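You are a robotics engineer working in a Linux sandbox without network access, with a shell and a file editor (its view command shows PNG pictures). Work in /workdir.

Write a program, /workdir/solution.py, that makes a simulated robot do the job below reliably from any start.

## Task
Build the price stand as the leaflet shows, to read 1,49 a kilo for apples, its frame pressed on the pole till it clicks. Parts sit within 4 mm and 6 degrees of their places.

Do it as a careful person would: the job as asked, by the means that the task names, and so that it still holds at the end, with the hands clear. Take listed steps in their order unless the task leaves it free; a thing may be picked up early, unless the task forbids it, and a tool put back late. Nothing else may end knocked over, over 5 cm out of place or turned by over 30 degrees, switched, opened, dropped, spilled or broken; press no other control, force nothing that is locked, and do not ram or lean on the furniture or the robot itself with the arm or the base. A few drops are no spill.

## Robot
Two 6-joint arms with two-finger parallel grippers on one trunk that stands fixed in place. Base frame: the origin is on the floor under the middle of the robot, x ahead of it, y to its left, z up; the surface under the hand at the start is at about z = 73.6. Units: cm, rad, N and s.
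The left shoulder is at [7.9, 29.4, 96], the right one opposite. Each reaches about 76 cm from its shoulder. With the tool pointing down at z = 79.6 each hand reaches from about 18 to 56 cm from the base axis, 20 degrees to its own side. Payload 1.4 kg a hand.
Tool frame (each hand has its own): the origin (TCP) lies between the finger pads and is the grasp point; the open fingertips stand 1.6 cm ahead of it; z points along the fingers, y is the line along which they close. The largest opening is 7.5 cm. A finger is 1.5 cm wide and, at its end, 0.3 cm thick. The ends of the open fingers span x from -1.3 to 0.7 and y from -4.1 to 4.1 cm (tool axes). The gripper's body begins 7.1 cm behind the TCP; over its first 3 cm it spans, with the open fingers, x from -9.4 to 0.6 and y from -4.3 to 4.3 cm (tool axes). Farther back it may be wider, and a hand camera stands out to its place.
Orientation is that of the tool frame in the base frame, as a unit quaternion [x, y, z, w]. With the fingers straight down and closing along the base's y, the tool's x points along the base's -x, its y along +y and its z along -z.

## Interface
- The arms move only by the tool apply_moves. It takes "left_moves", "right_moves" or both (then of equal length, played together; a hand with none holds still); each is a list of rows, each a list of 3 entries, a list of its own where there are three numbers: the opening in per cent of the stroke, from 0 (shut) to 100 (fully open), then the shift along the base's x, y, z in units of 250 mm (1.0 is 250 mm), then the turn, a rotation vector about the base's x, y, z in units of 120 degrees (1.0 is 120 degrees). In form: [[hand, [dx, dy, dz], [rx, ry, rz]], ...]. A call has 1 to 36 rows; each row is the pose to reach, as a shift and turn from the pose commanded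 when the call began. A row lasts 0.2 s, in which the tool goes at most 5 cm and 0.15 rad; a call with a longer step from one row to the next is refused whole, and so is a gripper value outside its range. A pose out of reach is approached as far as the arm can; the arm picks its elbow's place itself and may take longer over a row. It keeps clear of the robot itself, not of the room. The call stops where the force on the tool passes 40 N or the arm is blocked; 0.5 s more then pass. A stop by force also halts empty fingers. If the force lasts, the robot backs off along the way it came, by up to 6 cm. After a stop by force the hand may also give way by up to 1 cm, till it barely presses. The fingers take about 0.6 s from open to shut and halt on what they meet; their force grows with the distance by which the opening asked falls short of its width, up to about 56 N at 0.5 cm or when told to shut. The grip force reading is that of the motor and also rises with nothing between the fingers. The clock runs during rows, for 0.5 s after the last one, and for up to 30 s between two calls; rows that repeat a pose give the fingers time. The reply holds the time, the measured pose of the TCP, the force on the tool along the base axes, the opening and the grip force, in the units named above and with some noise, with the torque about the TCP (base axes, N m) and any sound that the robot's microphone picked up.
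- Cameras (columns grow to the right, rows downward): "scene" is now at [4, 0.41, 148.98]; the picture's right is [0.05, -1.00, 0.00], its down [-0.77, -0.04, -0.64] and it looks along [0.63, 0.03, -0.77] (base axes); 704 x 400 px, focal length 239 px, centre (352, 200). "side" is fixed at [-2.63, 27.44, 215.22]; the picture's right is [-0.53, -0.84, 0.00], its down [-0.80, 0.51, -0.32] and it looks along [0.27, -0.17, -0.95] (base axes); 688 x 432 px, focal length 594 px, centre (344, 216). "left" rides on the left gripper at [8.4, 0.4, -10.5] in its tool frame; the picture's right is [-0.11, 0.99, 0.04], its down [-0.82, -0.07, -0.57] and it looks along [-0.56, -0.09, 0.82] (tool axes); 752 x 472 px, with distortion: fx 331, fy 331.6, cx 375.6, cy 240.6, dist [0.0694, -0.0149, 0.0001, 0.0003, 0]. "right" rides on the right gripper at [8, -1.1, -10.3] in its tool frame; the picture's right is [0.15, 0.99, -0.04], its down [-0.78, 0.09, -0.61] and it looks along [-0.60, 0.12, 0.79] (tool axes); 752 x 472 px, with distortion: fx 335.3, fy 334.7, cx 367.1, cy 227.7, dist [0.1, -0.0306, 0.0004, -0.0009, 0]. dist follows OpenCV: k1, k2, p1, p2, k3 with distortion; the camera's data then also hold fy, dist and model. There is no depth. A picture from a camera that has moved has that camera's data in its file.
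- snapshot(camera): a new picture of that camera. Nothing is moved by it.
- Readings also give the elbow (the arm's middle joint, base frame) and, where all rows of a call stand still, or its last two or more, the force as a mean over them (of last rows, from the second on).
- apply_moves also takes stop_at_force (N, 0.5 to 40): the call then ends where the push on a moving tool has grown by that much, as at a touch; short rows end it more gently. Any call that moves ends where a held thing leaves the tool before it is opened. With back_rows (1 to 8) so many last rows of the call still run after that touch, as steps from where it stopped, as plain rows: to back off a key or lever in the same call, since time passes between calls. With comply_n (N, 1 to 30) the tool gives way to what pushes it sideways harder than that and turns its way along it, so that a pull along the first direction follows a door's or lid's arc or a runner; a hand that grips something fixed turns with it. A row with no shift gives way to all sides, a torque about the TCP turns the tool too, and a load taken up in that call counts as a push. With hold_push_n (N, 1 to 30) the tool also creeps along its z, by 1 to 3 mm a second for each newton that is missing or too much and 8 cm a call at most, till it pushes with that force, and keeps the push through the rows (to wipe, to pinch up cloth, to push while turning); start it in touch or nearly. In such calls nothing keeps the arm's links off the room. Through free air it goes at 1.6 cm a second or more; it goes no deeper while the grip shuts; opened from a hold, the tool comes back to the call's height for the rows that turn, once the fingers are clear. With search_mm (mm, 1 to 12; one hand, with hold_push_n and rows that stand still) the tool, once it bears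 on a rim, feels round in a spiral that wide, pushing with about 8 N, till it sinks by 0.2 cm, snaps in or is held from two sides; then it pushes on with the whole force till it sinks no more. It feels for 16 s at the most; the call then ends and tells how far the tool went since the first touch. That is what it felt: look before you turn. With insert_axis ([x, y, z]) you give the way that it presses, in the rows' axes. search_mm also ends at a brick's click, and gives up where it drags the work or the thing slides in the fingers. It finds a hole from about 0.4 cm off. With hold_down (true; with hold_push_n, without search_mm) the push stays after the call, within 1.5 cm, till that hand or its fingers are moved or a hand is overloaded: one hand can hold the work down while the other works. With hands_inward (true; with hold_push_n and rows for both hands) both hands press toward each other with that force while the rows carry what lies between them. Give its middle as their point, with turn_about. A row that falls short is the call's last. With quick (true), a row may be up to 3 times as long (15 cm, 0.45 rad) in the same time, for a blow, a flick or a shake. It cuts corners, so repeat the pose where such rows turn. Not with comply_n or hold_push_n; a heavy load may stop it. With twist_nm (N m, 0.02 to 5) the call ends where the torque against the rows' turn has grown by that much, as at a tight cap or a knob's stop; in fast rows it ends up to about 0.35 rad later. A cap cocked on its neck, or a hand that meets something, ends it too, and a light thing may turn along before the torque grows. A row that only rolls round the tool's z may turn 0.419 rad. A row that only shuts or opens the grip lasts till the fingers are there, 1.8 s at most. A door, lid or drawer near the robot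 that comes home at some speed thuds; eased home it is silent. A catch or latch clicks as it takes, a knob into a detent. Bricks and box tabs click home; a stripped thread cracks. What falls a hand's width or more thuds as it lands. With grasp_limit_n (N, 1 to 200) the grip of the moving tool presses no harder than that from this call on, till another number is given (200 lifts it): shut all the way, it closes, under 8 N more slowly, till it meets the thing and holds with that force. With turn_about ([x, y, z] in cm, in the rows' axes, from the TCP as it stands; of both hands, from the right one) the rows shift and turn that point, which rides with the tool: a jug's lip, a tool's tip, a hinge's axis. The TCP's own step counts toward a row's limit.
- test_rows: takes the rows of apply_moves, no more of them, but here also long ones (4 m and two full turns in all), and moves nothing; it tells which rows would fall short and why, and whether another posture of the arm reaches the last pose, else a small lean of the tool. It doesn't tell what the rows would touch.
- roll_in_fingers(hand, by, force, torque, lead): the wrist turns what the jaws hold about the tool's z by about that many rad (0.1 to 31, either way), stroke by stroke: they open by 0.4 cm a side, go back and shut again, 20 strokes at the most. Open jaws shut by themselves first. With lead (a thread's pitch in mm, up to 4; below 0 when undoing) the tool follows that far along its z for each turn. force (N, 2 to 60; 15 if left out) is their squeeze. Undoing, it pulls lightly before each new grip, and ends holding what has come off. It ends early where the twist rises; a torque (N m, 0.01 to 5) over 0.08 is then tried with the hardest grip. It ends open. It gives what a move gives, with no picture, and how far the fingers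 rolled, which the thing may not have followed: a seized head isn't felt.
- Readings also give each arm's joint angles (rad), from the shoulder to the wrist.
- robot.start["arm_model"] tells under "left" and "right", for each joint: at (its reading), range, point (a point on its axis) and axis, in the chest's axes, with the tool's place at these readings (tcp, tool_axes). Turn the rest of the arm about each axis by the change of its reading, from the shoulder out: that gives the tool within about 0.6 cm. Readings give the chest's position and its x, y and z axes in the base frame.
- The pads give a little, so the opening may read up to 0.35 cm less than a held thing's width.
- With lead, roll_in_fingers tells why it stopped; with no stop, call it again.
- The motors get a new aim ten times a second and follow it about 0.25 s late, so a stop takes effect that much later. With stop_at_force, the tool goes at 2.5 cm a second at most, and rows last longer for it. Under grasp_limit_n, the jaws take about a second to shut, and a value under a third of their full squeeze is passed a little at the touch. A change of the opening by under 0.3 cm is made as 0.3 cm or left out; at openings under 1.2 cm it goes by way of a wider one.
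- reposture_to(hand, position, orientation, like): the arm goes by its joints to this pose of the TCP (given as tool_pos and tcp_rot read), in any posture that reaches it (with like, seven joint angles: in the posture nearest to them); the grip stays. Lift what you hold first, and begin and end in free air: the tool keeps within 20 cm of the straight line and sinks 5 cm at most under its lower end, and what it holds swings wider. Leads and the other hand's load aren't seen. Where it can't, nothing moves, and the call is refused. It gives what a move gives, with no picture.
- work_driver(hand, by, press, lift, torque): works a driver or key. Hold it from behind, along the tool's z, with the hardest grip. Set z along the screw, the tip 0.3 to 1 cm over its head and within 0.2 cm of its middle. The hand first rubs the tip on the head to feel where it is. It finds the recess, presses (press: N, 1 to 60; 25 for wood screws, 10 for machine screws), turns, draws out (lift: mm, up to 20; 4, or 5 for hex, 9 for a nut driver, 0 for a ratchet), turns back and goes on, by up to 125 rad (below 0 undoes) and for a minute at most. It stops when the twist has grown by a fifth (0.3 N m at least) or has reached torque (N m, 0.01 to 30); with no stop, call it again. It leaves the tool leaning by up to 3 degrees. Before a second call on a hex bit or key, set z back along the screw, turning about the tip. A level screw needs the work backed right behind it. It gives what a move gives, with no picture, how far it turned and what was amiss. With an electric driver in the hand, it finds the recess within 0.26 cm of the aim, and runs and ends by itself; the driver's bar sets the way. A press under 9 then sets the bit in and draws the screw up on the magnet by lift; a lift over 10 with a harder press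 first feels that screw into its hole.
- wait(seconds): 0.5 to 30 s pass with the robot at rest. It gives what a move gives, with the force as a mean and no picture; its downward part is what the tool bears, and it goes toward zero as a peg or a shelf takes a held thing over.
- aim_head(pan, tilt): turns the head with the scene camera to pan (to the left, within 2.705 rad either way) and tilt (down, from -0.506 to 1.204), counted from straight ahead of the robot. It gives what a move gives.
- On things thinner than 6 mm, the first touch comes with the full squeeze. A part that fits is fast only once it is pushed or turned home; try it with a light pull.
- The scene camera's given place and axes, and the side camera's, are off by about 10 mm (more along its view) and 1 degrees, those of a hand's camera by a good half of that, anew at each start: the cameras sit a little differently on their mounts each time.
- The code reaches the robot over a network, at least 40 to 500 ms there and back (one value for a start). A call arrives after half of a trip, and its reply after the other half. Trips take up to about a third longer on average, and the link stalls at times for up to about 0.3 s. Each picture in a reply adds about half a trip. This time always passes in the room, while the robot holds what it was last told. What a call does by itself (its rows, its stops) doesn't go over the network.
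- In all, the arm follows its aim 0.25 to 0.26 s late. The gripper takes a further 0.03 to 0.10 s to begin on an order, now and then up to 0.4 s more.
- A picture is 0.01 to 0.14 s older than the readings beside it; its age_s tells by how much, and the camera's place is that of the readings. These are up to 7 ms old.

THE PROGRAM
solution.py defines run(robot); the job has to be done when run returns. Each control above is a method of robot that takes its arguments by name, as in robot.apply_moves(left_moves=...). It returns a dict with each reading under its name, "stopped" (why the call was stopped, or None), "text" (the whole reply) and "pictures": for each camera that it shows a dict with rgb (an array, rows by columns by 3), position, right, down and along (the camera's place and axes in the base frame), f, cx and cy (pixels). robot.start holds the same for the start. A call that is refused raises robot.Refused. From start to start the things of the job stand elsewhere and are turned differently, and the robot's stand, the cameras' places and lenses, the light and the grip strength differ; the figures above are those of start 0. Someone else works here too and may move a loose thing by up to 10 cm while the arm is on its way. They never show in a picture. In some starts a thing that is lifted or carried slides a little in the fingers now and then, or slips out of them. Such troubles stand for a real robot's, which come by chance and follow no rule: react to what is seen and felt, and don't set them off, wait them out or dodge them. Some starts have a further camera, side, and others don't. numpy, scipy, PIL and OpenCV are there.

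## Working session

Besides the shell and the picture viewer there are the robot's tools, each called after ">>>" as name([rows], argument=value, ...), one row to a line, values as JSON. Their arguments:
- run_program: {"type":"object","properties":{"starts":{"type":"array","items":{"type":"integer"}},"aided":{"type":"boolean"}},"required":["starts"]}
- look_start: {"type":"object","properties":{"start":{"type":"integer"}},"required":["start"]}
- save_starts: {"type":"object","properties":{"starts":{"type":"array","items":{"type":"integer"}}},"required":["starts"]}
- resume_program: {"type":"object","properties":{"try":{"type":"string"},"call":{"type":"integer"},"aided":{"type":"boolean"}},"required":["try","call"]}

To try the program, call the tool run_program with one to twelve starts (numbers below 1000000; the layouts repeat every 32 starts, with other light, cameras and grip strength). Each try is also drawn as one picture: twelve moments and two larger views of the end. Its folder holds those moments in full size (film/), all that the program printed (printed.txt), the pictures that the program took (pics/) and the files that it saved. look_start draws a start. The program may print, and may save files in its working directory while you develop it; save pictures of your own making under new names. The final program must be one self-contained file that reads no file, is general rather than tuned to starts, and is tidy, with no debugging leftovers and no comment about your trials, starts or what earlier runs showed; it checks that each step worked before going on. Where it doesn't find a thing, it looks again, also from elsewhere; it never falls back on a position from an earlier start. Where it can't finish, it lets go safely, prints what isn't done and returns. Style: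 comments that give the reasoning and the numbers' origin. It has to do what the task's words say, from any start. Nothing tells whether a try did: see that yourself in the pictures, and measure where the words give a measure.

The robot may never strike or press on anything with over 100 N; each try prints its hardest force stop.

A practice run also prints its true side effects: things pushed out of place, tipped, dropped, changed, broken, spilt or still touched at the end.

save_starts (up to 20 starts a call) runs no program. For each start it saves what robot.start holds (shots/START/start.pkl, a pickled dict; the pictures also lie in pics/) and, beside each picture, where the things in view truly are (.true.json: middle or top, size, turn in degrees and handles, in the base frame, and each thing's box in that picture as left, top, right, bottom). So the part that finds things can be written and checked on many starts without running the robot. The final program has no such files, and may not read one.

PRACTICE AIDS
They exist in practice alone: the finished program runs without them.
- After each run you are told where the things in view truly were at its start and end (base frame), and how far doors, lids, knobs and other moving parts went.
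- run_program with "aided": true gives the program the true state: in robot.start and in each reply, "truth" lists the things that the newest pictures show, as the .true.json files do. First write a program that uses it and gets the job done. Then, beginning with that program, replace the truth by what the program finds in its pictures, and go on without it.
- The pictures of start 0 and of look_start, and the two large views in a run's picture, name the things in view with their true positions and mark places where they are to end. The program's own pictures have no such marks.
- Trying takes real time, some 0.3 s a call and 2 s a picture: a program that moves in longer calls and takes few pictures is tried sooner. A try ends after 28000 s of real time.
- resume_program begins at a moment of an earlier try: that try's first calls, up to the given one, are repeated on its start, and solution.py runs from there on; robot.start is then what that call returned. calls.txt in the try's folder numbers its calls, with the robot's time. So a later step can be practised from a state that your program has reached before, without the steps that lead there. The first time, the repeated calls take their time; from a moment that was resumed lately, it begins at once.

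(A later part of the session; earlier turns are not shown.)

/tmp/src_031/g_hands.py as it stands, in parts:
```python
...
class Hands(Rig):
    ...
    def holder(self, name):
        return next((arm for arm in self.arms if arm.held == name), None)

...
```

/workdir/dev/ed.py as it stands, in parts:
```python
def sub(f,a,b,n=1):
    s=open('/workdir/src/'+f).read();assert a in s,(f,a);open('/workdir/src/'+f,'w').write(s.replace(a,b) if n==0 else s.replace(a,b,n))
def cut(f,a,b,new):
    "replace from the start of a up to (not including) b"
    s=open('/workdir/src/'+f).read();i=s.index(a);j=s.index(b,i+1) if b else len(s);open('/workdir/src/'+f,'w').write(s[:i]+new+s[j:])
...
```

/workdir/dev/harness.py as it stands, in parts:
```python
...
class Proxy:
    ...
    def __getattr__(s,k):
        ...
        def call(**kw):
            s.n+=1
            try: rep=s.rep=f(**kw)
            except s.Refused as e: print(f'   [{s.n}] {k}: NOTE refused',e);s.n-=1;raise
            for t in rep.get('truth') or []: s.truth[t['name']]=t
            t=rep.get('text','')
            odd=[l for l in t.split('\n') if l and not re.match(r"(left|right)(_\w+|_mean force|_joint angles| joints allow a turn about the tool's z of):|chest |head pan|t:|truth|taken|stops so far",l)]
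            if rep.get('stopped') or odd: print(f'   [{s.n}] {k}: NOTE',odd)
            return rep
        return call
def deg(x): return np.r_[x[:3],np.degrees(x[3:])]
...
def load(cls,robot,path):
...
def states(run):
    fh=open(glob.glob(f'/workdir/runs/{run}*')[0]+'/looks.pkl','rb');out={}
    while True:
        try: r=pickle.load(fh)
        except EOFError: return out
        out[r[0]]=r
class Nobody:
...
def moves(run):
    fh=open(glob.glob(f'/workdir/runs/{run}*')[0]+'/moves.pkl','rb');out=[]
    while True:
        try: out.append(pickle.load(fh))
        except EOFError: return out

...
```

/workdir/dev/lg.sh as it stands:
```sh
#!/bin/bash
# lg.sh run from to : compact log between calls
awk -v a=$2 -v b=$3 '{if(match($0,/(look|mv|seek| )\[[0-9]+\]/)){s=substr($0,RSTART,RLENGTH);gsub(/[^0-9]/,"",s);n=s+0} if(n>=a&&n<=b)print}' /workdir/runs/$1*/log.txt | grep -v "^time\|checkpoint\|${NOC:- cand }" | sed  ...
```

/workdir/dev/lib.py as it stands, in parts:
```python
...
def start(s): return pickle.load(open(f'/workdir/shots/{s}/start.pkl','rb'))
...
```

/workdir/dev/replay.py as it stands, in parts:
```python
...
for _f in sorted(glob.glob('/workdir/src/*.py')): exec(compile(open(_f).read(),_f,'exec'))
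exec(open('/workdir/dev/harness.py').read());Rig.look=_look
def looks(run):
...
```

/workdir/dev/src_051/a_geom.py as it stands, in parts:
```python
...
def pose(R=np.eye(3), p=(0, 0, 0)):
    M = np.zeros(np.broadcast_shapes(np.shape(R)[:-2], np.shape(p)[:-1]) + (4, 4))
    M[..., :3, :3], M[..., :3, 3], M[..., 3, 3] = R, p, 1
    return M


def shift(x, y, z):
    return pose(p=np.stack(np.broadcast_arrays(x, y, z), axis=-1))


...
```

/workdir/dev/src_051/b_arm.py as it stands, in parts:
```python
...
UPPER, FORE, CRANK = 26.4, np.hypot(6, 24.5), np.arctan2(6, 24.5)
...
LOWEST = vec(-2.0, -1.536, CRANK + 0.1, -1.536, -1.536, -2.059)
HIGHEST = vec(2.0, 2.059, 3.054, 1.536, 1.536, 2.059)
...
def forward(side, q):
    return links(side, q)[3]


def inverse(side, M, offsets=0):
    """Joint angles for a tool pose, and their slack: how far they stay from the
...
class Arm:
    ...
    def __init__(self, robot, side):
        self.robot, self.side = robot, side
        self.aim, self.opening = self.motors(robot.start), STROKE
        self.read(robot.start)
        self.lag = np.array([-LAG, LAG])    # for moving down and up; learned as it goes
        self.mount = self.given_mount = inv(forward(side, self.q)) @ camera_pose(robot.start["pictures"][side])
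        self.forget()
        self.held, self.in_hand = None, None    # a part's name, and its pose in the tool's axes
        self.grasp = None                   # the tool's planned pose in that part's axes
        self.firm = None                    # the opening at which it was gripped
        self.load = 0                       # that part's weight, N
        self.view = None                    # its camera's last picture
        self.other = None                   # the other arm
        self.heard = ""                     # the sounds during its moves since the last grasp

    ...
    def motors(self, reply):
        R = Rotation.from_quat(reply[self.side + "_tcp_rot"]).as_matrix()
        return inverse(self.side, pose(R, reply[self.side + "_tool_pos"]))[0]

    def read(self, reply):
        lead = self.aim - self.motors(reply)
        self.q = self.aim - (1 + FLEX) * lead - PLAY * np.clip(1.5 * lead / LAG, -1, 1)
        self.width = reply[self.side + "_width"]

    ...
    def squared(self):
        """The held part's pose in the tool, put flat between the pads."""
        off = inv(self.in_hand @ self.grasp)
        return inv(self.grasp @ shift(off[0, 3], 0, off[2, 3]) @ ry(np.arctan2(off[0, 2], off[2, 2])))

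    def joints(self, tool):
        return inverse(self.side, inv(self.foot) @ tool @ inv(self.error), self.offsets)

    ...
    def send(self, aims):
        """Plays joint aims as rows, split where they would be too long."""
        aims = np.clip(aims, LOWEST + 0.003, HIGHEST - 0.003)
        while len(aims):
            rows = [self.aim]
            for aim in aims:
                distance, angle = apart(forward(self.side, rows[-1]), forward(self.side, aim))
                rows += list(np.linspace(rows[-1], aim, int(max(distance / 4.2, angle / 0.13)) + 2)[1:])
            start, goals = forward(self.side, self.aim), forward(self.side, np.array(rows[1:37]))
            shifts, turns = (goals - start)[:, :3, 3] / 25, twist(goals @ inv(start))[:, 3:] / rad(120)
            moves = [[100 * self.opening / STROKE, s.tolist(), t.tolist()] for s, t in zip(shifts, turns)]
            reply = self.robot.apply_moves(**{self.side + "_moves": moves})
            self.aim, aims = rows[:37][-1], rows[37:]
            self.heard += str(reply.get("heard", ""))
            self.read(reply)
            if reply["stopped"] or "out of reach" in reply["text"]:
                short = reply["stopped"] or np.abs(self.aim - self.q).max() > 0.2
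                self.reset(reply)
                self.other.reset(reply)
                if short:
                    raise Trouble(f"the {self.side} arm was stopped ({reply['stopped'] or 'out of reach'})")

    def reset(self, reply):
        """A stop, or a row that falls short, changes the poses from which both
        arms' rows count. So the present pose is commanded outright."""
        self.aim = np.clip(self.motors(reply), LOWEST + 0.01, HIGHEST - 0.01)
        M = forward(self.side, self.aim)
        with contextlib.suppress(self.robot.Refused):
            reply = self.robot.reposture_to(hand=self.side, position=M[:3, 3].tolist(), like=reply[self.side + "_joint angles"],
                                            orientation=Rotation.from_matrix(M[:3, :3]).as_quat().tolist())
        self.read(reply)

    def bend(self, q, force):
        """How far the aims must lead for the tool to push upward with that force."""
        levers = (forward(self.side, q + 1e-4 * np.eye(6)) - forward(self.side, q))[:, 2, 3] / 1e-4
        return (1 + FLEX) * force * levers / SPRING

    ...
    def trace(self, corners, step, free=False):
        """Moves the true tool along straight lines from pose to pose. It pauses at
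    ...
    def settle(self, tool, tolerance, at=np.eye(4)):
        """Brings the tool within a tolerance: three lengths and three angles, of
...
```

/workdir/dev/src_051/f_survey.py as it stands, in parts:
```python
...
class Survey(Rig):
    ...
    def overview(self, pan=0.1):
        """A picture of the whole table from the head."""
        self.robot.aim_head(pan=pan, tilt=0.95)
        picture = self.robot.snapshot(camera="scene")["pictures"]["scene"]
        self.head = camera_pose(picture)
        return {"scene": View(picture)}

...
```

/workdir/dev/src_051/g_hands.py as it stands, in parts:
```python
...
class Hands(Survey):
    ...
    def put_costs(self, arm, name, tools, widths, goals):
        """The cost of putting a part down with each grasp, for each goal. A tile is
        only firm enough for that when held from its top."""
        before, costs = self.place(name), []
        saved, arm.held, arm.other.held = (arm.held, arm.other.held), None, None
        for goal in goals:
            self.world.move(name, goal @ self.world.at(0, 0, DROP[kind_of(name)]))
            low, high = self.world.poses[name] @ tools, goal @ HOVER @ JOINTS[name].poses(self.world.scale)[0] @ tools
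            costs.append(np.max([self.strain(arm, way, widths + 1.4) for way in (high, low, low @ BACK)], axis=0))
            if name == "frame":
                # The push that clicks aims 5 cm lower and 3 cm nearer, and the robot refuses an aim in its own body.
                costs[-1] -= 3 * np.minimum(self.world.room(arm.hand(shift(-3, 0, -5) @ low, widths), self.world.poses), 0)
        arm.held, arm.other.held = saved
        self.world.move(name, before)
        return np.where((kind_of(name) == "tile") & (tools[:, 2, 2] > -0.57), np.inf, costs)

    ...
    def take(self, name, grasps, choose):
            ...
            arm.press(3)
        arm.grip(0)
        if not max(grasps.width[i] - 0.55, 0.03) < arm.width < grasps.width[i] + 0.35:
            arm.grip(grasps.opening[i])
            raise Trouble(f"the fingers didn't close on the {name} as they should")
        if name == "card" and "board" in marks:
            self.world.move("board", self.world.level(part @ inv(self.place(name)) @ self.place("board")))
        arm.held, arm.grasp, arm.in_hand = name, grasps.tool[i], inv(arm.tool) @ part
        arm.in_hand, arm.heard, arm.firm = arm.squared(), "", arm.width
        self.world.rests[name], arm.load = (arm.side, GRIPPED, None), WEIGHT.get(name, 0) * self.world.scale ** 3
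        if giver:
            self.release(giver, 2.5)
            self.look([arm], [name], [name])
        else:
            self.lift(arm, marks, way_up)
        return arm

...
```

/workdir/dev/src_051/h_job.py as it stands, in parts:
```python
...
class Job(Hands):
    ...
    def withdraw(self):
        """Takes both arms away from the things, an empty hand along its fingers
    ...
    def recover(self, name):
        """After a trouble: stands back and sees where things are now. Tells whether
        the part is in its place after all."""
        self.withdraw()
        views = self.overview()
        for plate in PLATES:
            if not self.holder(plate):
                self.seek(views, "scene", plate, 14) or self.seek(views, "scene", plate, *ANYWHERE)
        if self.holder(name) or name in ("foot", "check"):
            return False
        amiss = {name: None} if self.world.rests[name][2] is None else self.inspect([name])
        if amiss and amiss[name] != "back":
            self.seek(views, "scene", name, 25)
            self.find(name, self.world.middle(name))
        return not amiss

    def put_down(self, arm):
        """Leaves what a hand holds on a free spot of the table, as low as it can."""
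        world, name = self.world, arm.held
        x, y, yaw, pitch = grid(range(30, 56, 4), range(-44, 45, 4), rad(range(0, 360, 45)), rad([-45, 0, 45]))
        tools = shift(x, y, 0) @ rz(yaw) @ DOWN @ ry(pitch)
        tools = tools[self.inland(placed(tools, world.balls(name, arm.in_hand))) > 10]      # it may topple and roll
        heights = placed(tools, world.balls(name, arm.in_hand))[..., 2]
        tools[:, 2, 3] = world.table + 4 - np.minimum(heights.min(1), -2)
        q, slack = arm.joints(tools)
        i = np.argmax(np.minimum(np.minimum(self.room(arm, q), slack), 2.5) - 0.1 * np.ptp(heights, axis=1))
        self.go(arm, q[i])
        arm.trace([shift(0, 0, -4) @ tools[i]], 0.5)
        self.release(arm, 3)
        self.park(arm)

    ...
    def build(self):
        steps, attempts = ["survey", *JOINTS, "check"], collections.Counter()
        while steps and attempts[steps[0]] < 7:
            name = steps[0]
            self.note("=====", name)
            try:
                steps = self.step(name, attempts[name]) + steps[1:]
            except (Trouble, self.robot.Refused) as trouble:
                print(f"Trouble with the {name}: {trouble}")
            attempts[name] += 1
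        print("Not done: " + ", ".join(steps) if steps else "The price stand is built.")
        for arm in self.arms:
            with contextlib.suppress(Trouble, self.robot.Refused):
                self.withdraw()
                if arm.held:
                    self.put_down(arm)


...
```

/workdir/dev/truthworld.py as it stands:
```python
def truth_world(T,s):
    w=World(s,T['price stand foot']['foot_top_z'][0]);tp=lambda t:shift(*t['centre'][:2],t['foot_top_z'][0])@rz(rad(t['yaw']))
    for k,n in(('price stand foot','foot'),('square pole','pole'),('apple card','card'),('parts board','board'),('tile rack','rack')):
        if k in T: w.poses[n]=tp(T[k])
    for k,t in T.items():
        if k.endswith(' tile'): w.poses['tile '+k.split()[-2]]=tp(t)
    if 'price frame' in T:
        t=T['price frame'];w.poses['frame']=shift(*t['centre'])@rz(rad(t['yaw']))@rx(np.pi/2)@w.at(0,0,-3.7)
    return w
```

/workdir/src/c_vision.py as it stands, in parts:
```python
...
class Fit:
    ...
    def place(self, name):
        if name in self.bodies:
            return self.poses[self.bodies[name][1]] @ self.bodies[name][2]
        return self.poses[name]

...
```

```bash
cd /workdir && cat > /tmp/t.py <<'E'
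exec(open('/workdir/dev/replay.py').read())
s=pickle.load(open(sorted(glob.glob('/workdir/shots/*/start.pkl'))[0],'rb'))
for side in ('left',):
    m=s['arm_model'][side]
    for j in (m['joints'] if 'joints' in m else []): print(j)
    print(s[side+'_joint angles'],inverse(side,pose(Rotation.from_quat(s[side+'_tcp_rot']).as_matrix(),s[side+'_tool_pos']))[0])
for d in sorted(sum((glob.glob(f'/workdir/runs/{p}*') for p in ('044','046','049','051')),[])):
    out=[]
    for n in ('pole','frame','one','four','nine','kilo','card'):
        if os.path.exists(f'{d}/state_{n}.pkl'):
            g=load(Job,Nobody(),f'{d}/state_{n}.pkl');a=next(a for a in g.arms if a.held)
            out.append('%s%s%.1f%s'%(n[:2],a.side[0].upper(),a.joints(a.tool)[1],'e' if a.q[2]<0.75 else ''))
    M=moves(d.split('/')[-1]);print(d[-3:],int(d[-3:])%32,*out,'min elbow %.2f'%min(m[4][2] for m in M),'st',np.round(g.station[:2,3]))
E
python3 /tmp/t.py; cat runs/051_start510/pics/065_left.json | head -c 600
```

```text
[0.319, 0.291, 0.0, 1.609, 1.227, 1.571, 0.314] [-0.32  0.29  1.61  1.23  0.   -0.31]
390 6 poL15.5 frL7.8 onL2.3 foL10.3 niL9.2 kiL13.4 caL2.3 min elbow 0.52 st [36. 30.]
391 7 poL19.3 frR8.9 onR3.3 foR0.5 niR2.8 kiR6.5 caR3.0 min elbow 0.44 st [28.  4.]
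394 10 poL14.6 frR6.0 onR6.2 foR7.8 niR6.3 kiL15.3 caR4.2 min elbow 0.82 st [32.  2.]
396 12 poL15.7 frR6.5 onR8.6 foR12.7 niR7.3 kiR9.1 caL2.6 min elbow 0.51 st [34.  2.]
399 15 poL8.0 frR6.0 onR5.0 foR7.1 niR6.2 kiR8.3 caR2.9 min elbow 1.03 st [30. -8.]
400 16 poL15.6 frR8.2 onR2.3 foR3.1 niR4.8 kiR7.4 caL3.6 min elbow 0.58 st [28.  0.]
401 17 poL16.6 frR5.1 onR6.8 foR7.3 niL12.5 kiR3.3 caL3.6 min elbow 0.52 st [35.  6.]
403 19 poL15.5 frR8.4 onR5.4 foR5.8 niR6.0 kiR6.3 caL7.0 min elbow 0.62 st [34. -8.]
404 20 poL11.5 frR8.5 onR6.0 foR8.8 niR7.6 kiR7.2 caR3.3 min elbow 0.72 st [ 28. -12.]
409 25 poL14.9 frR9.1 onR6.6 foR8.2 niR6.6 kiR9.1 caR3.2 min elbow 0.85 st [28.  0.]
411 27 poL17.8 frR4.0 onR1.6 foR2.2 niL15.1 kiR3.4 caL4.8 min elbow 0.32 st [34. -2.]
414 30 min elbow 1.39 st [34. -2.]
416 0 poL17.8 frR3.6 onR3.1 foR0.7 niL14.9 kiL13.1 caL2.0 min elbow 0.83 st [30. 12.]
417 1 poL12.4 frR8.6 onR5.7 foR5.9 niR6.0 kiR7.8 caL6.5 min elbow 0.83 st [34. -8.]
418 2 poL10.9 frR7.8 onR1.8 foR0.6 niR5.4 kiR5.6 caL7.6 min elbow 0.71 st [32. -4.]
419 3 poL13.5 frR7.4 onR3.3 foR3.2 niR4.8 kiR4.9 caL2.7 min elbow 0.77 st [30. -8.]
420 4 poL19.5 frR8.4 onR2.3 foR4.1 niR5.1 kiR2.8 caL7.5 min elbow 0.83 st [30.  0.]
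421 5 poL15.7 frR13.8 onR4.7 foR1.8 niR3.6 kiR7.6 caL8.8 min elbow 0.66 st [33. -3.]
424 8 poL14.8 frR8.2 onR4.7 foR5.3 niR4.6 min elbow 1.27 st [28.  2.]
425 9 poL11.2 frR9.9 onR5.8 foR6.5 niR7.7 kiR8.3 caL3.6 min elbow 1.01 st [30. -4.]
426 10 poL15.3 frR8.3 onR6.1 foR7.8 niR6.2 kiL15.7 caR4.6 min elbow 0.75 st [32.  2.]
431 15 poL10.0 frR6.0 onR5.0 foR6.4 niR6.8 kiR7.3 caR0.6 min elbow 1.03 st [32. -4.]
433 17 poL7.6 frR1.1e onR3.8 foR3.9 niL11.5 kiL7.4 min elbow 0.37 st [50.  2.]
436 20 poL4.4 frR8.3 onR5.2 foR8.4 niR7.3 kiR7.5 caR4.6 min elbow 0.69 st [ 28. -19.]
459 11 poL14.3 frR4.2 onR2.6 foR3.5 niR4.7 kiR6.3 caL6.8 min elbow 0.94 st [32.  0.]
461 13 poL12.2 frR6.6 onR4.1 foR4.8 niR4.9 kiR5.7 caL4.9 min elbow 0.93 st [32.  0.]
462 14 poL17.3 min elbow 1.30 st [30.  8.]
466 18 poL15.8 frR4.8 onR5.7 foR4.1 niR5.2 kiR8.6 caL4.6 min elbow 1.07 st [28.  2.]
469 21 poL16.5 frR13.3 onR2.5 foR4.8 niR6.3 kiR9.5 caR4.1 min elbow 0.57 st [30.  0.]
470 22 poL17.6 frR1.6 onR2.2 foR4.9 niR2.3 kiR4.8 caL6.7 min elbow 0.85 st [30.  6.]
471 23 poL17.7 frR4.4 onR1.8 foR5.0 niL14.2 kiL16.0 caL12.6 min elbow 0.33 st [36.  6.]
472 24 poL19.1 frR7.2 onR1.4e foR4.6 niR3.6 kiR4.4 caL1.3 min elbow 0.73 st [34.  6.]
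474 26 poL12.3 frR8.3 onR2.1 foR5.3 niR9.6 kiR7.6 caR7.3 min elbow 0.61 st [35. -1.]
476 28 poL12.9 frR8.8 onR2.9 foR1.9 niR4.5 kiR4.9 caL1.5 min elbow 0.95 st [28.  0.]
477 29 poL10.8 frR7.5 onR3.5 foR3.1 niR5.2 kiR5.7 caL5.3 min elbow 0.98 st [32. -4.]
479 31 poL11.2 frR7.6 onR1.9 foR2.3 niR3.7 kiR4.6 min elbow 0.57 st [ 34. -10.]
486 6 poL14.4 frL8.3 min elbow 0.67 st [34. 30.]
487 7 poL6.0 min elbow 0.84 st [ 34. -24.]
488 8 poL18.7 frR4.3 onR2.5 foR3.6 niR4.7 kiR4.8 caR2.2 min elbow 0.88 st [28.  6.]
490 10 poL14.4 frR6.1 onR6.1 foR8.6 niR6.2 kiL15.7 caR6.0 min elbow 0.60 st [32.  2.]
494 14 poL17.0 frR6.5 onR1.7 foR2.3 niR2.7 kiR2.8 caL6.3 min elbow 1.00 st [30.  8.]
497 17 poL12.2 frR0.5 onR5.8 foR3.9 niL11.3 kiL6.7 caR3.2 min elbow 0.82 st [45.  5.]
499 19 poL18.5 frR9.3 onR5.4 foR6.2 niR6.3 kiR6.0 min elbow 0.68 st [ 32. -10.]
500 20 poL11.2 frR6.4 onR5.7 foR8.0 niR7.2 kiR7.0 caR0.2 min elbow 0.65 st [ 28. -12.]
503 23 poL18.3 frR4.1 onR2.0 foR5.0 niL17.1 kiL15.5 min elbow 0.46 st [36.  6.]
505 25 poL14.0 frR6.9 onR6.9 foR8.5 niR7.0 kiR6.4 caR4.6 min elbow 0.59 st [28. -2.]
510 30 poL0.4e frR9.4 onR6.7 foR9.3 niR8.6 kiR8.8 caR3.6 min elbow 0.33 st [ 32. -34.]
511 31 poL6.8 frR5.4 onR3.9 foR4.4 niR5.0 kiR5.1 caL2.8 min elbow 0.64 st [ 36. -12.]
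{"position": [23.55, -26.24, 84.45], "right": [0.762, 0.6476, -0.0098], "down": [-0.057, 0.0821, 0.995], "along": [0.6451, -0.7576, 0.0995], "f": 315.1, "cx": 366.8, "cy": 230.2, "fy": 314.4, "dist": [0.0733, -0.0258, 0.0019, -0.0007, 0], "model": "radial", "age_s": 0.03}
```

```bash
cd /workdir && python3 - <<'E'
import pickle,glob
s=pickle.load(open(sorted(glob.glob('/workdir/shots/*/start.pkl'))[0],'rb'))
print(s['arm_model']['left'])
E
for r in 044_start411 046_start433 049_start471; do echo $r; grep -n "NOTE" runs/$r/log.txt | grep -v "snap\|thud" | cut -c1-260 | head -5; done; cat dev/x_go.py dev/build.sh
```

```text
{'at': [0.31887, 0.29164, 0.0, 1.60884, 1.22766, 1.57027, 0.31364], 'range': [[-2.58309, 3.01942], [-1.53589, 2.05949], [0.0, 0.0], [0.03491, 3.05433], [-1.53589, 1.53589], [0.03491, 3.10669], [-2.05949, 2.05949]], 'point': [[6.0, 30.0, -4.09], [7.9, 29.37, 0.0], [7.9, 29.37, 0.0], [15.11, 26.99, 25.28], [38.96, 19.11, 23.03], [42.81, 17.84, 15.68], [39.1, 19.07, 12.1]], 'axis': [[0.0, 0.0, -1.0], [0.3136, 0.9496, 0.0], [0.0, 0.0, 0.0], [0.3136, 0.9496, 0.0], [0.3136, 0.9496, 0.0], [0.9495, -0.3136, 0.0134], [-0.0126, 0.0047, 0.9999]], 'slides': [False, False, False, False, False, False, False], 'tcp': [34.87, 19.03, -1.06], 'tool_axes': [[-0.9999, 0.0052, -0.0126], [0.0053, 1.0, -0.0047], [0.0126, -0.0047, -0.9999]]}
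044_start411
046_start433
049_start471
def run(robot):
    import re
    best=None
    for path in sorted(glob.glob('/workdir/runs/'+open('/workdir/dev/resume.txt').read().strip()+'*/looks.pkl')):
        for n,r in states(path.split('/')[-2]).items():
            d=pickle.loads(r[1])[1]
            e=max(np.abs(a.motors(robot.start)-a.q).max() for a in d['arms'])
            if best is None or e<best[0]: best=(e,path,r)
    g=load(Job,robot,best[2][1]);print(best[:2],best[2][0])
    for a in g.arms: a.reset(robot.start)
    w=g.world;todo=[n for n in list(JOINTS)[1:] if w.rests[n][2] is None][:1]
    for k in range(3):
        try: g.note('=====',todo[0]);g.step(todo[0],k);break
        except Trouble as t: print('Trouble with the x:',t)
    print('calls',g.robot.n)
#!/bin/bash
# build.sh [harness]: solution.py = sources (+ a development harness)
cd /workdir; cat src/*.py $@ > solution.py; python3 -m py_compile solution.py && wc -l solution.py
```

```bash
cd /workdir && sed -n 110,261p src/d_world.py
```

```text
class World:
    """Where the things are believed to be, and the room that they leave."""

    def __init__(self, scale, table, poses=(), rests=()):
        self.scale, self.table = scale, table
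        self.shapes = {kind: Shape(boxes, self.size(kind)) for kind, boxes in BOXES.items()}
        self.poses = dict(poses)
        self.rests = dict(rests)    # name: (what it rests on, how loosely, its seat there if it has one)

    def size(self, name):
        return 1 if name == "leaflet" else self.scale

    def shape(self, name):
        return self.shapes[kind_of(name)]

    def at(self, x, y, z):
        """A shift given in the parts' nominal measures."""
        return shift(x * self.scale, y * self.scale, z * self.scale)

    def level(self, M):
        """The nearest pose that stands flat on the table."""
        return shift(*M[:2, 3], self.table) @ rz(yaw_of(M))

    def hull(self, name):
        return np.array(HULLS[kind_of(name)])[:, :6] * self.size(name)

    def middle(self, name):
        return apply(self.poses[name], self.shape(name).middle)

    def over(self, name, points):
        """Which of the points are over a thing's plate."""
        return np.all(abs(apply(inv(self.poses[name]), points)[..., :2]) < self.hull(name)[0, [1, 3]], axis=-1)

    def ground(self, points):
        """The height of the table, or of the plate, under each point."""
        return self.table + sum(self.over(n, points) * self.hull(n)[0, 5] for n in PLATES if n in self.poses)

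    def move(self, name, M):
        """Puts a thing elsewhere, with all that rests on it."""
        for other, (parent, _, _) in self.rests.items():
            if parent == name and other in self.poses:
                self.move(other, M @ inv(self.poses[name]) @ self.poses[other])
        self.poses[name] = M

    def update(self, poses):
        for name in sorted(poses, key=lambda n: -len(self.family(n))):
            self.move(name, poses[name])

    def settle(self, name, M):
        """Notes a thing as resting loosely where it was found."""
        self.move(name, M)
        if name in PLATES or name == "leaflet":
            self.rests[name] = ("table", ON_TABLE if name in PLATES else LYING, None)
            return
        plate = next((n for n in PLATES if n in self.poses and self.over(n, self.middle(name))), "table")
        self.rests[name] = (plate, LYING if lying(M) else STANDING, None)

    def wobbly(self, name):
        """Whether a part stands outside the holders, where a touch topples it."""
        return self.rests[name][1] is STANDING and not any(
            norm(self.poses[name][:3, 3] - apply(self.poses[plate], self.scale * vec(*spot, 1))) < 0.7
            for plate, spot in HOLDERS.values())

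    def family(self, name):
        """A thing and all that rests on it."""
        return [name] + [n for other, rest in self.rests.items() if rest[0] == name for n in self.family(other)]

    def company(self, name):
        """All that rests, directly or not, on the same thing as this one."""
        parent = self.rests[name][0]
        return self.company(parent) if parent in self.poses else self.family(name)

    def balls(self, name, M=np.eye(4), radius=0.2):
        """Small balls along the edges of a thing's hull."""
        points = []
        for box in self.hull(name):
            lo, hi = box[0::2] + radius, np.maximum(box[1::2] - radius, box[0::2] + radius)
            axes = [np.linspace(a, b, int(np.ceil((b - a) / 2.5 - 0.1)) + 1) for a, b in zip(lo, hi)]
            points += list(np.transpose(grid(*axes)))
        return placed(M, np.c_[points, np.full(len(points), radius)])

    def hidden(self, eye, points, without, more=()):
        """Which of the points the things, or more (shape, pose, margin), hide from an eye."""
        hiders = [*more] + [(self.shape(n), M, 0) for n, M in self.poses.items() if n not in without]
        return np.any([shape.hides(apply(inv(M), eye), apply(inv(M), points), m) for shape, M, m in hiders], axis=0)

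    def room(self, balls, without=(), only=None):
        """The least gap between the balls and the things, for each set of balls."""
        names = [n for n in only or self.poses if n not in without]
        boxes = [(self.poses[n], box) for n in names for box in self.hull(n)]
        gap = np.full(balls.shape[:-1], 9.0)
        if only is None:
            boxes += [(np.eye(4), np.array(box)) for box in TRUNK]
            gap = np.minimum(gap, balls[..., 2] - balls[..., 3] - self.table)
        points, radii, gap = balls[..., :3].reshape(-1, 3), balls[..., 3].ravel(), gap.ravel()
        for M, box in boxes:
            beyond = np.abs(apply(inv(M @ shift(*(box[0::2] + box[1::2]) / 2)), points)) - (box[1::2] - box[0::2]) / 2
            outside = np.maximum(beyond, 0)
            gap = np.minimum(gap, np.sqrt(np.einsum("ij,ij->i", outside, outside)) - radii)
        return gap.reshape(balls.shape[:-1]).min(-1)


def gap_between(a, b):
    """The least gap between two sets of balls."""
    squares = (np.sum(a[..., :3] ** 2, -1)[..., :, None] + np.sum(b[..., :3] ** 2, -1)[..., None, :]
               - 2 * a[..., :3] @ np.swapaxes(b[..., :3], -1, -2))
    return (np.sqrt(np.maximum(squares, 0)) - a[..., :, None, 3] - b[..., None, :, 3]).min((-1, -2))


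def arm_gap(a, b):
    """The room between two arms' balls. The robot itself halts when links or
    hand bodies come within 4 cm of each other."""
    return np.minimum(gap_between(a, b), gap_between(a[..., :16, :], b[..., :16, :]) - 3.5)


def find_route(start, goal, room, rng):
    """Corners of a way in joint space on which `room` stays at 2 cm, or near the
    ends at what it is there. Corners are drawn round the two ends and between
    them, mostly with the shoulder drawn back, which lifts the hand."""
    reach = vec(40, 40, 35, 25, 20, 12)     # cm that a rad of each joint moves the hand
    ends = np.minimum(room(np.array([start, goal])) - 0.25, 2)

    def length(a, b):
        return norm((b - a) * reach, axis=-1)

    def free(a, b):
        for step in (12, 1.5):
            path = np.linspace(a, b, int(length(a, b) / step) + 3)[1:-1]
            need = np.minimum(ends[0] + 0.1 * length(start, path), ends[1] + 0.1 * length(path, goal))
            if np.any(room(path) < np.minimum(need, 2)):
                return False
        return True

    if free(start, goal):
        return [goal]
    middles = start + rng.choice([0, 0, 0.25, 0.5, 0.75, 1, 1], (1000, 1)) * (goal - start)
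    spread = rng.uniform(0.2, 1.6, (1000, 1)) * (rng.normal(size=(1000, 6)) * [0.25, 0.2, 0.3, 0.3, 0.25, 0.3]
                                                 - [0, 0.3, 0, 0, 0, 0])
    corners = np.clip(middles + spread, LOWEST + 0.1, HIGHEST - 0.1)
    corners = corners[room(corners) > 2.5]
    trees = [[start]], [[goal]]
    for corner in sorted(corners, key=lambda q: length(start, q) + length(q, goal))[::2]:
        ways = []
        for tree in trees:
            nearest = sorted(tree[1:], key=lambda way: length(way[-1], corner) + 10 * len(way))[:1]
            way = next((way + [corner] for way in tree[:1] + nearest if free(way[-1], corner)), None)
            if way:
                tree.append(way)
                ways.append(way)
        if len(ways) == 2:
            return ways[0][1:] + ways[1][-2::-1]
    return None
```

```bash
cd /workdir && grep -n "    def " src/f_survey.py; awk '/    def seek/,/    def figure/' src/f_survey.py | head -60; awk '/    def find/,0' src/f_survey.py
```

```text
82:    def paint(self, fit, v, name):
97:        def look_up(mask, poses, points):
102:        def rate(poses, middle_only=False):
116:    def guesses(self, fit, v, name, around, radius):
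143:    def seek(self, views, v, name, radius, around=None):
180:    def note(self, *a):
183:    def overview(self, pan=0.1):
190:    def merge(self, views, names):
209:    def close_up(self, name, spot, direction):
219:    def figure(self, views, v, name):
228:        def on_face(way, x, z):
231:        def sample(tint, way, x, z):
263:    def read_tiles(self, views, v):
289:    def find(self, name, spot):
309:    def survey(self, attempt):
332:    def find_plates(self, views):
347:    def find_parts(self, views, eyes):
    def seek(self, views, v, name, radius, around=None):
        """Looks for a thing by its colour in one of the views and fits its edges in
        all of them. A thing that is found is put into the world."""
        world, kind, found = self.world, kind_of(name), []
        fit = self.scene([], views, without=world.family(name), margin=0.1)
        guesses, rate = self.guesses(fit, v, name, world.middle(name) if around is None else around, radius)
        rates = [rate] + [self.paint(fit, "scene", name) for other in views if v != other == "scene"]
        before = world.poses.get(name)
        for M in guesses + [before] * (before is not None):
            if rate(M[None])[0] < 0.3:
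                continue
            twins = M @ rz(2 * np.pi * np.arange(4) / SYMMETRY.get(kind, 1))
            M, fit.ties = twins[np.argmin(apart(twins, rz(-np.pi / 2) if before is None else before)[1])], []
            fit.add_body(name, world.shape(name), M)
            for rider in world.family(name)[1:]:
                fit.add_body(rider, world.shape(rider), M @ inv(before) @ world.poses[rider], on=name)
            fit.tie("base", name, (1, 0.5, 1, 0.07, 0.12, 0.07) if lying(M) else (1, 1, 0.1, 0.02, 0.02, 0.15))
            for camera in views:
                fit.tie("base", camera, READING / 50)
            fit.solve((4, 3, 2))
            M = best_of(fit, [{}] + [{name: other} for other in self.alternatives(fit, name, 2)], (3, 2)).poses[name]
            colour, (edges, count) = np.mean([rate(M[None])[0] for rate in rates]), fit.quality()
            self.note(name, M, colour, edges)
            shows = max(rate(M[None], True)[0] for rate in rates) > 0.15
            if shows and colour > 0.3 and edges > 0.2 and colour + edges > 0.8:
                # Edges tell less if few show or if they are seen from afar, but the frame
                # has many. And most likely a part is still where it was thought to be.
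                trust = (2 if kind == "frame" else 0.7 if v == "scene" else 1.5) * count / (count + 10)
                moved = 0 if before is None or name in PLATES else np.minimum(apart(M, before), 1).sum()
                found.append((colour + trust * edges - 0.12 * moved, M))
        if found:
            # One view tells the distance poorly, but nothing lies under the table.
            M = max(found, key=lambda hit: hit[0])[1]
            sight, sunk = (fit.poses[v] - M)[:3, 3], world.table - world.balls(name, M, 0)[:, 2].min()
            world.settle(name, shift(*max(sunk - 0.1, 0) * sight / sight[2]) @ M if lying(M) else M)
        return bool(found)

    def note(self, *a):
        pass

    def overview(self, pan=0.1):
        """A picture of the whole table from the head."""
        self.robot.aim_head(pan=pan, tilt=0.95)
        picture = self.robot.snapshot(camera="scene")["pictures"]["scene"]
        self.head = camera_pose(picture)
        return {"scene": View(picture)}

    def merge(self, views, names):
        """Fits things and cameras together. Pictures leave the size and the place
        of the whole open; those follow from where the cameras and the table
        should be."""
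        for _ in range(4):
            old, fit = self.world, self.scene(names, views).solve((5, 3, 2))
            read = {"scene": self.head, **{arm.side: forward(arm.side, arm.q) @ arm.mount for arm in self.arms}}
            rows = [vec(0, 0, 1, old.table, TABLE) / 0.6, vec(0, 0, 0, 1, 1) / 0.06]
            for v in views:
                rows += list(np.c_[np.eye(3), fit.poses[v][:3, 3], read[v][:3, 3]] / (1.5 if v == "scene" else vec([0.8], [0.8], [0.4])))
            *offset, growth = np.linalg.lstsq(np.array(rows)[:, :4], np.array(rows)[:, 4], rcond=None)[0]
            poses = {n: pose(M[:3, :3], growth * M[:3, 3] + offset) for n, M in fit.poses.items()}
            self.world = World(old.scale * growth, growth * old.table + offset[2], old.poses, old.rests)
    def find(self, name, spot):
        """Looks for a part round a spot with the hands, from a new side each time.
        A tile is only taken for the right one by its figure, unless it lies on it."""
        world, direction = self.world, vec(-0.7, 0, 1)
        for attempt in range(1, 6):
            views, v = self.close_up(name, spot, direction)
            direction = apply(rz(2.0 * attempt), [-0.7, 0, 1])
            if not self.seek(views, v, name, 16, spot):
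                continue
            if kind_of(name) not in ("tile", "card") or name not in JOINTS:
                return
            label, M = self.figure(views, v, name), world.poses[name]
            if f"tile {label}" == name or label == "apples" or label == "back" and (name == "card" or lying(M)):
                return
            if label in FIGURES:
                world.settle("tile " + label, M)
            elif attempt % 2:
                spot, direction = world.middle(name), 0.6 * UP - M[:3, 1] if abs(M[2, 1]) < 0.6 else direction + 2 * UP
        raise Trouble(f"the {name} can't be found")

    def survey(self, attempt):
        """Finds everything: roughly from the head, then closely with both hands."""
        self.world, self.head_error = World(1.0, TABLE), np.eye(4)
        for arm in self.arms:
            arm.forget()
            self.park(arm)
            self.calibrate(arm)
        views = self.overview(0.1 + 0.25 * attempt * (-1) ** attempt)
        self.find_plates(views)
        for name in ("leaflet", "frame"):
            self.seek(views, "scene", name, *ANYWHERE)
        eyes = dict(zip(sorted(("board", "rack"), key=lambda n: -self.world.middle(n)[1]), self.arms))
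        for plate, arm in eyes.items():
            M = self.world.poses[plate]
            front = unit(UP - M[:3, 1] * np.sign(M[0, 1]))
            if not self.face(arm, apply(M, np.transpose(grid([-7, 7], [-4, 4], [4.5]))), lambda u: 3 * u @ front,
                             (29, 33), self.world.poses):
                raise Trouble(f"no hand gets to look at the {plate}")
            self.look([arm], [plate], [plate])
            views[arm.side] = arm.view
        self.find_parts(views, eyes)
        self.brink = find_brink(views["scene"], self.head @ self.head_error, self.world.table)

    def find_plates(self, views):
        """Finds the foot, the board and the rack in the head's picture. The foot's
        plain outline gives the things' size first. The parts are put into their
        holders, as a first guess."""
        for name in PLATES:
            if not self.seek(views, "scene", name, *ANYWHERE):
                raise Trouble(f"the {name} can't be found")
            if name == "foot":
                self.merge(views, [name])
            for part, (plate, spot) in HOLDERS.items():
                if plate == name:
                    self.world.settle(part, self.world.poses[plate] @ self.world.at(*spot, 1))
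            self.seek(views, "scene", name, 5)
        self.merge(views, list(self.world.poses))

    def find_parts(self, views, eyes):
        """Finds the parts in the head's picture and in those of the hand that looks
        at their plate, and tells their fronts from their backs."""
        others, head = [name for name in ("leaflet", "frame") if name in self.world.poses], self.head @ self.head_error
        self.merge(views, PLATES)
        for name in others:
            self.world.move(name, self.head @ self.head_error @ inv(head) @ self.world.poses[name])
            self.seek(views, "scene", name, 6)
        for name, (plate, _) in HOLDERS.items():
            if not any(self.seek(views, eyes[plate].side, name, radius) for radius in (3.5 if plate == "rack" else 7, 16)):
                self.find(name, self.world.middle(name))
        if not self.figure(views, eyes["board"].side, "card"):
            self.find("card", self.world.middle("card"))
        self.read_tiles(views, eyes["rack"].side)
        if "frame" not in others:       # only the card can hide it from the head
            self.find("frame", self.world.middle("card") + [10, 0, 0])
```

```bash
cd /workdir && cat > /tmp/e.py <<'E'
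exec(open('/workdir/dev/ed.py').read())
sub('b_arm.py','''            if reply["stopped"] or "out of reach" in reply["text"]:
''','''            if reply["stopped"] or "out of reach" in reply["text"] or reply[self.side + "_joint angles"][3] < CRANK:
''')
cut('b_arm.py','    def reset(self, reply):','    def bend(','''    def reset(self, reply):
        """A stop, or a row that falls short, changes the poses from which both
        arms' rows count, and a stretched elbow can go over to the wrong side. So
        the present pose is commanded outright, with the elbow bent the right way."""
        self.aim = np.clip(self.motors(reply), LOWEST + 0.01, HIGHEST - 0.01)
        M, like = forward(self.side, self.aim), list(reply[self.side + "_joint angles"])
        like[3] = max(like[3], 0.8)
        with contextlib.suppress(self.robot.Refused):
            reply = self.robot.reposture_to(hand=self.side, position=M[:3, 3].tolist(), like=like,
                                            orientation=Rotation.from_matrix(M[:3, :3]).as_quat().tolist())
        self.read(reply)

''')
sub('b_arm.py','''        self.load = 0                       # that part's weight, N
''','''        self.load = 0                       # that part's weight, N
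        self.setbacks = 0                   # the troubles since it was gripped
''')
sub('g_hands.py','''arm.in_hand, arm.heard, arm.firm = arm.squared(), "", arm.width''','''arm.in_hand, arm.heard, arm.firm, arm.setbacks = arm.squared(), "", arm.width, 0''')
sub('g_hands.py','''            if name == "frame":
                # The push''','''            # The way in needs slack too, for its overshoots and for the readings' errors.
            costs[-1] += 3 * np.clip(1.5 - np.minimum(arm.joints(high)[1], arm.joints(low)[1]), 0, 2) ** 2
            if name == "frame":
                # The push''')
sub('h_job.py','''        self.withdraw()
        views = self.overview()
''','''        self.withdraw()
        arm = self.holder(name)
        if arm and name != "card":      # that one would fall flat, and can't be picked up then
            arm.setbacks += 1
            if arm.setbacks > 2:        # most likely it isn't held as it should be
                self.put_down(arm)
        views = self.overview()
''')
sub('h_job.py','''        arm.trace([shift(0, 0, -4) @ tools[i]], 0.5)
''','''        arm.trace([shift(0, 0, -4) @ tools[i]], 0.5)
        world.settle(name, self.place(name))
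''')
sub('h_job.py','attempts[steps[0]] < 7','attempts[steps[0]] < 9')
E
python3 /tmp/e.py
python3 - <<'E'
s=open('/workdir/dev/harness.py').read()
s=s.replace("""            return rep
        return call""","""            for side in ('left','right'):
                if rep.get(side+'_joint angles',[1]*7)[3]<0.3: print(f'   [{s.n}] {k}: NOTE elbow',side,rep[side+'_joint angles'][3])
            return rep
        return call""")
open('/workdir/dev/harness.py','w').write(s)
E
echo 051_start510 > dev/resume.txt; dev/build.sh dev/harness.py dev/x_go.py dev/quiet.py; cat dev/quiet.py
```

```text
2476 solution.py
_run=run
def run(robot):
    out=sys.stdout
    with open('log.txt','w',buffering=1) as sys.stdout:
        try: _run(robot)
        except BaseException: traceback.print_exc(file=sys.stdout);print('CRASH',traceback.format_exc()[-300:],file=out)
    sys.stdout=out
```

>>> resume_program(try="051_start510", call=51)

```text
start 510: the program ran to its end; ended at 391 s after 134 calls; force stops 0; side effects: none; picture: runs/056_start510/film.png
truly, at the start (base frame, cm): price stand foot middle [48.9, 5.4, 76.6], turned -101.0 degrees; square pole middle [57.9, 24.0, 80.4], turned 105.0 degrees; figure one tile middle [45.8, -26.8, 78.9], turned -71.0 degrees; figure four tile middle [53.4, -24.1, 78.9], turned -71.0 degrees; figure nine tile middle [40.9, -12.7, 78.9], turned -71.0 degrees; kilo tile middle [48.8, -9.9, 78.9], turned -71.0 degrees; apple card middle [60.5, 39.3, 82.4], turned -82.0 degrees; price frame middle [46.4, 27.8, 76.7], turned -20.0 degrees; figure seven tile middle [43.4, -19.7, 78.9], turned -71.0 degrees; figure six tile middle [51.2, -17.0, 78.9], turned -71.0 degrees; tile rack middle [47.2, -18.4, 76.3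], turned -71.0 degrees; parts board middle [56.3, 35.6, 76.7], turned -82.0 degrees
truly, at the end (base frame, cm): price stand foot middle [33.0, -34.5, 76.6], turned -44.0 degrees; square pole middle [33.0, -34.6, 80.2], turned 46.0 degrees; figure one tile middle [45.8, -26.8, 78.9], turned -71.0 degrees; figure four tile middle [53.4, -24.1, 78.9], turned -71.0 degrees; figure nine tile middle [40.9, -12.7, 78.9], turned -71.0 degrees; kilo tile middle [48.8, -9.9, 78.9], turned -71.0 degrees; apple card middle [60.5, 39.3, 82.4], turned -82.0 degrees; price frame middle [46.4, 27.8, 76.7], turned -20.0 degrees; figure seven tile middle [43.4, -19.7, 78.9], turned -71.0 degrees; tile rack middle [47.2, -18.4, 76.3], turned -71.0 degrees; figure six tile middle [51.2, -17.0, 78.9], turned -71.0 degrees
```

```bash
cd /workdir && dev/lg.sh 056_start510 0 200 170 | grep -v seek | head -60
```

```text
(np.float64(0.013448555948680163), '/workdir/runs/051_start510/looks.pkl') 49
===== pole
 mv[52] l travel 46.1 miss [0.0 0.1 -0.6] F [2.7, -3.1, -0.3]
 look[53] l S[0.7] pole:0.8 dl[-0. -0. 0. 0. -0. -0.] d_pole[0.0 0.0 -0.0 0.7 -0.1 0.4]
 mv[54] r travel 50.0 miss [-0.0 -0.1 -0.5] F [0.3, 0.2, -0.3]
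 look[56] r+l S[0.7] pole:0.74/0.8 dr[0.4 -0.0 -0.4 -0.0 0.3 0.1] dl[-0.4 0.1 -0.3 0.2 0.0 -0.0] d_pole[-0.1 -0.0 0.5 0.0 -0.2 -0.1]
 mv[57] r trace 3.6 miss [0.0 -0.0 0.1] F [1.0, -0.6, 1.3]
 look[59] r+l S[0.7] pole:0.71/0.8 dr[0.0 -0.0 0.0 0.1 -0.0 -0.0] dl[0. -0.0 -0.0 -0.0 0.0 -0.0] d_pole[0.0 -0. 0.0 0.1 -0.1 0.1]
 mv[60] r trace 3.6 miss [-0.0 -0.0 0.1] F [-0.2, 0.3, 0.8]
 look[62] r+l S[0.7] pole:0.83/0.7 dr[-0.0 -0.0 0.0 -0.0 0.0 0.0] dl[0.0 -0. -0.0 0.0 0.0 0.0] d_pole[-0. -0. -0.0 0.2 0.0 -0.3]
 mv[63] r grip 0.0 miss [0.0 0.0 0.0] F [1.3, -0.4, 1.5] w1.36
 mv[65] l grip 0.0 miss [-0. 0.0 0.0] F [0.2, 0.0, -0.2] w1.34
 mv[67] l grip 0.0 miss [-0. -0.0 0.0] F [1.3, 0.8, -0.2] w3.85
 mv[69] l trace 5.0 miss [-0. -0.0 0.0] F [2.6, -2.4, -0.7]
 look[70] r S[0.6] pole:0.7 dr[0. -0. -0. 0. 0. -0.] d_pole[-0.0 -0. 0.0 -0.2 2.7 -0.0]
 mv[71] r travel 13.8 miss [-0.0 -0.0 -0.4] F [1.4, 0.7, 1.2]
 look[72] r S[0.6] pole:0.6 dr[0. 0. -0. 0. 0. 0.] d_pole[0.1 0. -0.1 0.3 -0.2 0.0]
 mv[73] l travel 11.0 miss [0.0 0.0 0.0] F [0.7, -0.1, -2.4]
 look[75] l+r S[0.6] pole:0.80/0.6 dl[-0.1 -0.1 -0.3 0.0 -0.3 0.6] dr[0.3 -0.2 0.0 0.0 0.9 0.3] d_pole[0.0 0.2 -0.5 -0.5 -1.7 0.0]
 mv[76] l trace 3.1 miss [-0.0 -0.0 -0.2] F [-0.3, 1.5, 0.4]
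 look[78] l+r S[0.6] pole:0.78/0.6 dl[-0.0 0.0 0.1 -0.4 -0.3 -0.2] dr[-0. 0.0 -0. 0.1 -0. -0.0] d_pole[0.0 -0.0 -0.1 -0.1 -0.3 -0.3]
 mv[79] l settle 0.2 miss [-0.0 -0.0 -0.0] F [-0.7, -0.6, 0.8] w2.95
 mv[80] l trace 3.4 miss [0.1 0.0 -0.1] F [-2.0, 2.2, -1.7]
 look[82] l+r S[0.7] pole:0.72/0.7 dl[-0.0 -0.0 0.0 -0.0 -0.0 -0.2] dr[0.0 0.0 0.0 0.0 -0.0 -0.0] d_pole[-0.0 -0.0 -0.0 0.4 -0.0 0.]
 mv[83] l settle 0.1 miss [0.0 -0.0 0.2] F [-0.9, -0.7, 0.2] w2.95
 mv[84] l settle 0.3 miss [0.0 -0.0 0.1] F [-0.3, 0.7, -1.4] w2.95
 mv[85] l settle 0.2 miss [0.0 0.0 -0.0] F [-0.7, 0.0, -1.6] w2.95
 mv[86] l grip 0.0 miss [-0.0 -0.0 -0.] F [-2.0, 0.2, 0.2] w1.36
 mv[88] r grip 0.0 miss [0.0 -0. -0.] F [1.4, 0.7, 0.9] w1.36
 mv[90] r grip 0.0 miss [0.0 -0.0 -0.0] F [0.0, 0.7, 0.4] w3.85
 mv[92] r trace 5.0 miss [0.1 -0.0 0.3] F [0.7, 1.9, 0.8]
 look[93] l S[0.7] pole:0.8 dl[-0. -0. 0. 0. -0. -0.] d_pole[0. 0.1 0.0 1.7 0.1 0.0]
 mv[94] r travel 49.1 miss [-0.2 0. 0.0] F [-0.9, 1.4, -2.3]
Trouble with the x: the left hand can't reach that far
===== pole
 mv[96] l travel 52.8 miss [-0.1 -0.1 -0.2] F [-1.9, -2.1, -0.1]
 mv[100] l travel 65.7 miss [0.0 0.0 -0.2] F [0.5, -0.4, 0.5]
 look[101] l S[0.7] pole:0.7 dl[-0. -0. 0. 0. -0. -0.] d_pole[0. 0.1 -0.0 1.4 -0.0 -0.0]
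 mv[102] r travel 36.4 miss [-0.0 0.0 -0.0] F [-0.6, -1.2, 0.7]
 look[104] r+l S[0.7] pole:0.97/0.7 dr[0.3 -0.0 -0.1 -0.4 0.2 -0.2] dl[0.3 0.0 0.2 -0.3 0.5 -0.5] d_pole[-0.0 -0.2 -0.4 -1.1 -0.2 0.4]
 mv[105] r trace 3.0 miss [-0.0 0.0 0.0] F [0.7, -1.6, 2.2]
 look[107] r+l S[0.7] pole:0.94/0.7 dr[-0.1 0.0 0.0 0.0 -0.1 0.2] dl[-0.0 -0.0 -0.0 -0.0 0. 0.0] d_pole[0.0 0. 0.0 -0.1 0.0 -0.1]
 mv[108] r trace 3.4 miss [0.0 0.0 -0.] F [-0.5, -0.6, 1.3]
 look[110] r+l S[0.7] pole:0.87/0.8 dr[-0. 0.0 -0. 0.1 -0.2 0.1] dl[-0. -0. -0. -0.0 0.0 0.0] d_pole[0. 0.0 0.0 -0.1 0.1 0.0]
 mv[111] r settle 0.2 miss [-0.2 0.0 -0.2] F [-0.2, 0.8, 1.2] w3.26
 mv[112] r settle 0.4 miss [0.0 0.0 -0.0] F [1.5, -0.1, 0.0] w3.26
 mv[113] r grip 0.0 miss [0.0 -0.0 -0.0] F [0.7, -0.8, 0.1] w1.39
 mv[115] l grip 0.0 miss [0.1 0.0 0.0] F [-0.3, 0.1, 1.2] w1.36
 mv[117] l grip 0.0 miss [0.0 0.0 0.] F [-0.4, -0.2, -0.2] w3.85
 mv[119] l trace 5.0 miss [0.1 -0.0 0.0] F [1.7, -2.7, -1.1]
 look[120] r S[0.8] pole:0.9 dr[-0. -0. 0. 0. -0. 0.] d_pole[0. 0.1 -0.0 -0.1 -0.0 -0.1]
 mv[121] r travel 11.2 miss [0.0 0.1 0.1] F [-2.3, -0.9, 0.6]
 look[122] r S[0.8] pole:0.8 dr[0. -0. -0. -0. 0. 0.] d_pole[-0. -0. -0. -0.1 -0.0 -0.0]
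 mv[123] l travel 10.2 miss [0.0 0.0 -0.0] F [2.3, -2.1, -0.4]
 look[125] l+r S[0.7] pole:0.78/0.8 dl[0.0 0.0 0.0 0.3 0.4 0.0] dr[0.1 -0.0 0.0 0.3 -0.4 -0.2] d_pole[0.0 -0.0 0.0 0.4 0.2 0.4]
 mv[126] l trace 2.4 miss [0.0 0.0 0.1] F [-2.5, 2.5, 0.7]
 look[128] l+r S[0.8] pole:0.83/0.8 dl[-0.0 0.0 0.1 -0.1 -0.2 -0.0] dr[0.0 -0.0 0.0 -0.0 0.0 0.0] d_pole[0.0 -0.0 0.0 -0.0 0.0 -0.1]
 mv[129] l settle 0.3 miss [-0.0 -0.0 0.1] F [-1.6, 1.3, -0.2] w2.97
 mv[130] l trace 3.4 miss [0.0 0.1 -0.] F [-2.7, 3.6, -0.4]
 look[132] l+r S[0.8] pole:0.82/0.8 dl[0.0 -0.0 -0.0 0.1 0.0 -0.2] dr[-0.0 0.0 -0.0 -0.0 0.0 -0.0] d_pole[-0.0 0.0 0.0 -0.1 0.1 0.1]
```

```bash
cd /workdir && grep -n "NOTE\|Trouble\|^try\|height" runs/056_start510/log.txt | cut -c1-200; cat > dev/x_9.py <<'E'
def run(robot):
    g=load(Job,robot,states('051_start510')[49][1])
    print(robot.start['left_joint angles'])
    for a in g.arms: a.reset(robot.start);print(g.robot.rep['left_joint angles'],g.robot.rep['left_tool_pos'])
    g.withdraw();print(g.robot.rep['left_joint angles'])
E
dev/build.sh dev/harness.py dev/x_9.py
```

```text
36:Trouble with the x: the left hand can't reach that far
112:try 2 [-0.04  0.52  0.04]
125:try 2 [-0.   -0.01 -0.9 ]
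131:height -0.03
2459 solution.py
```

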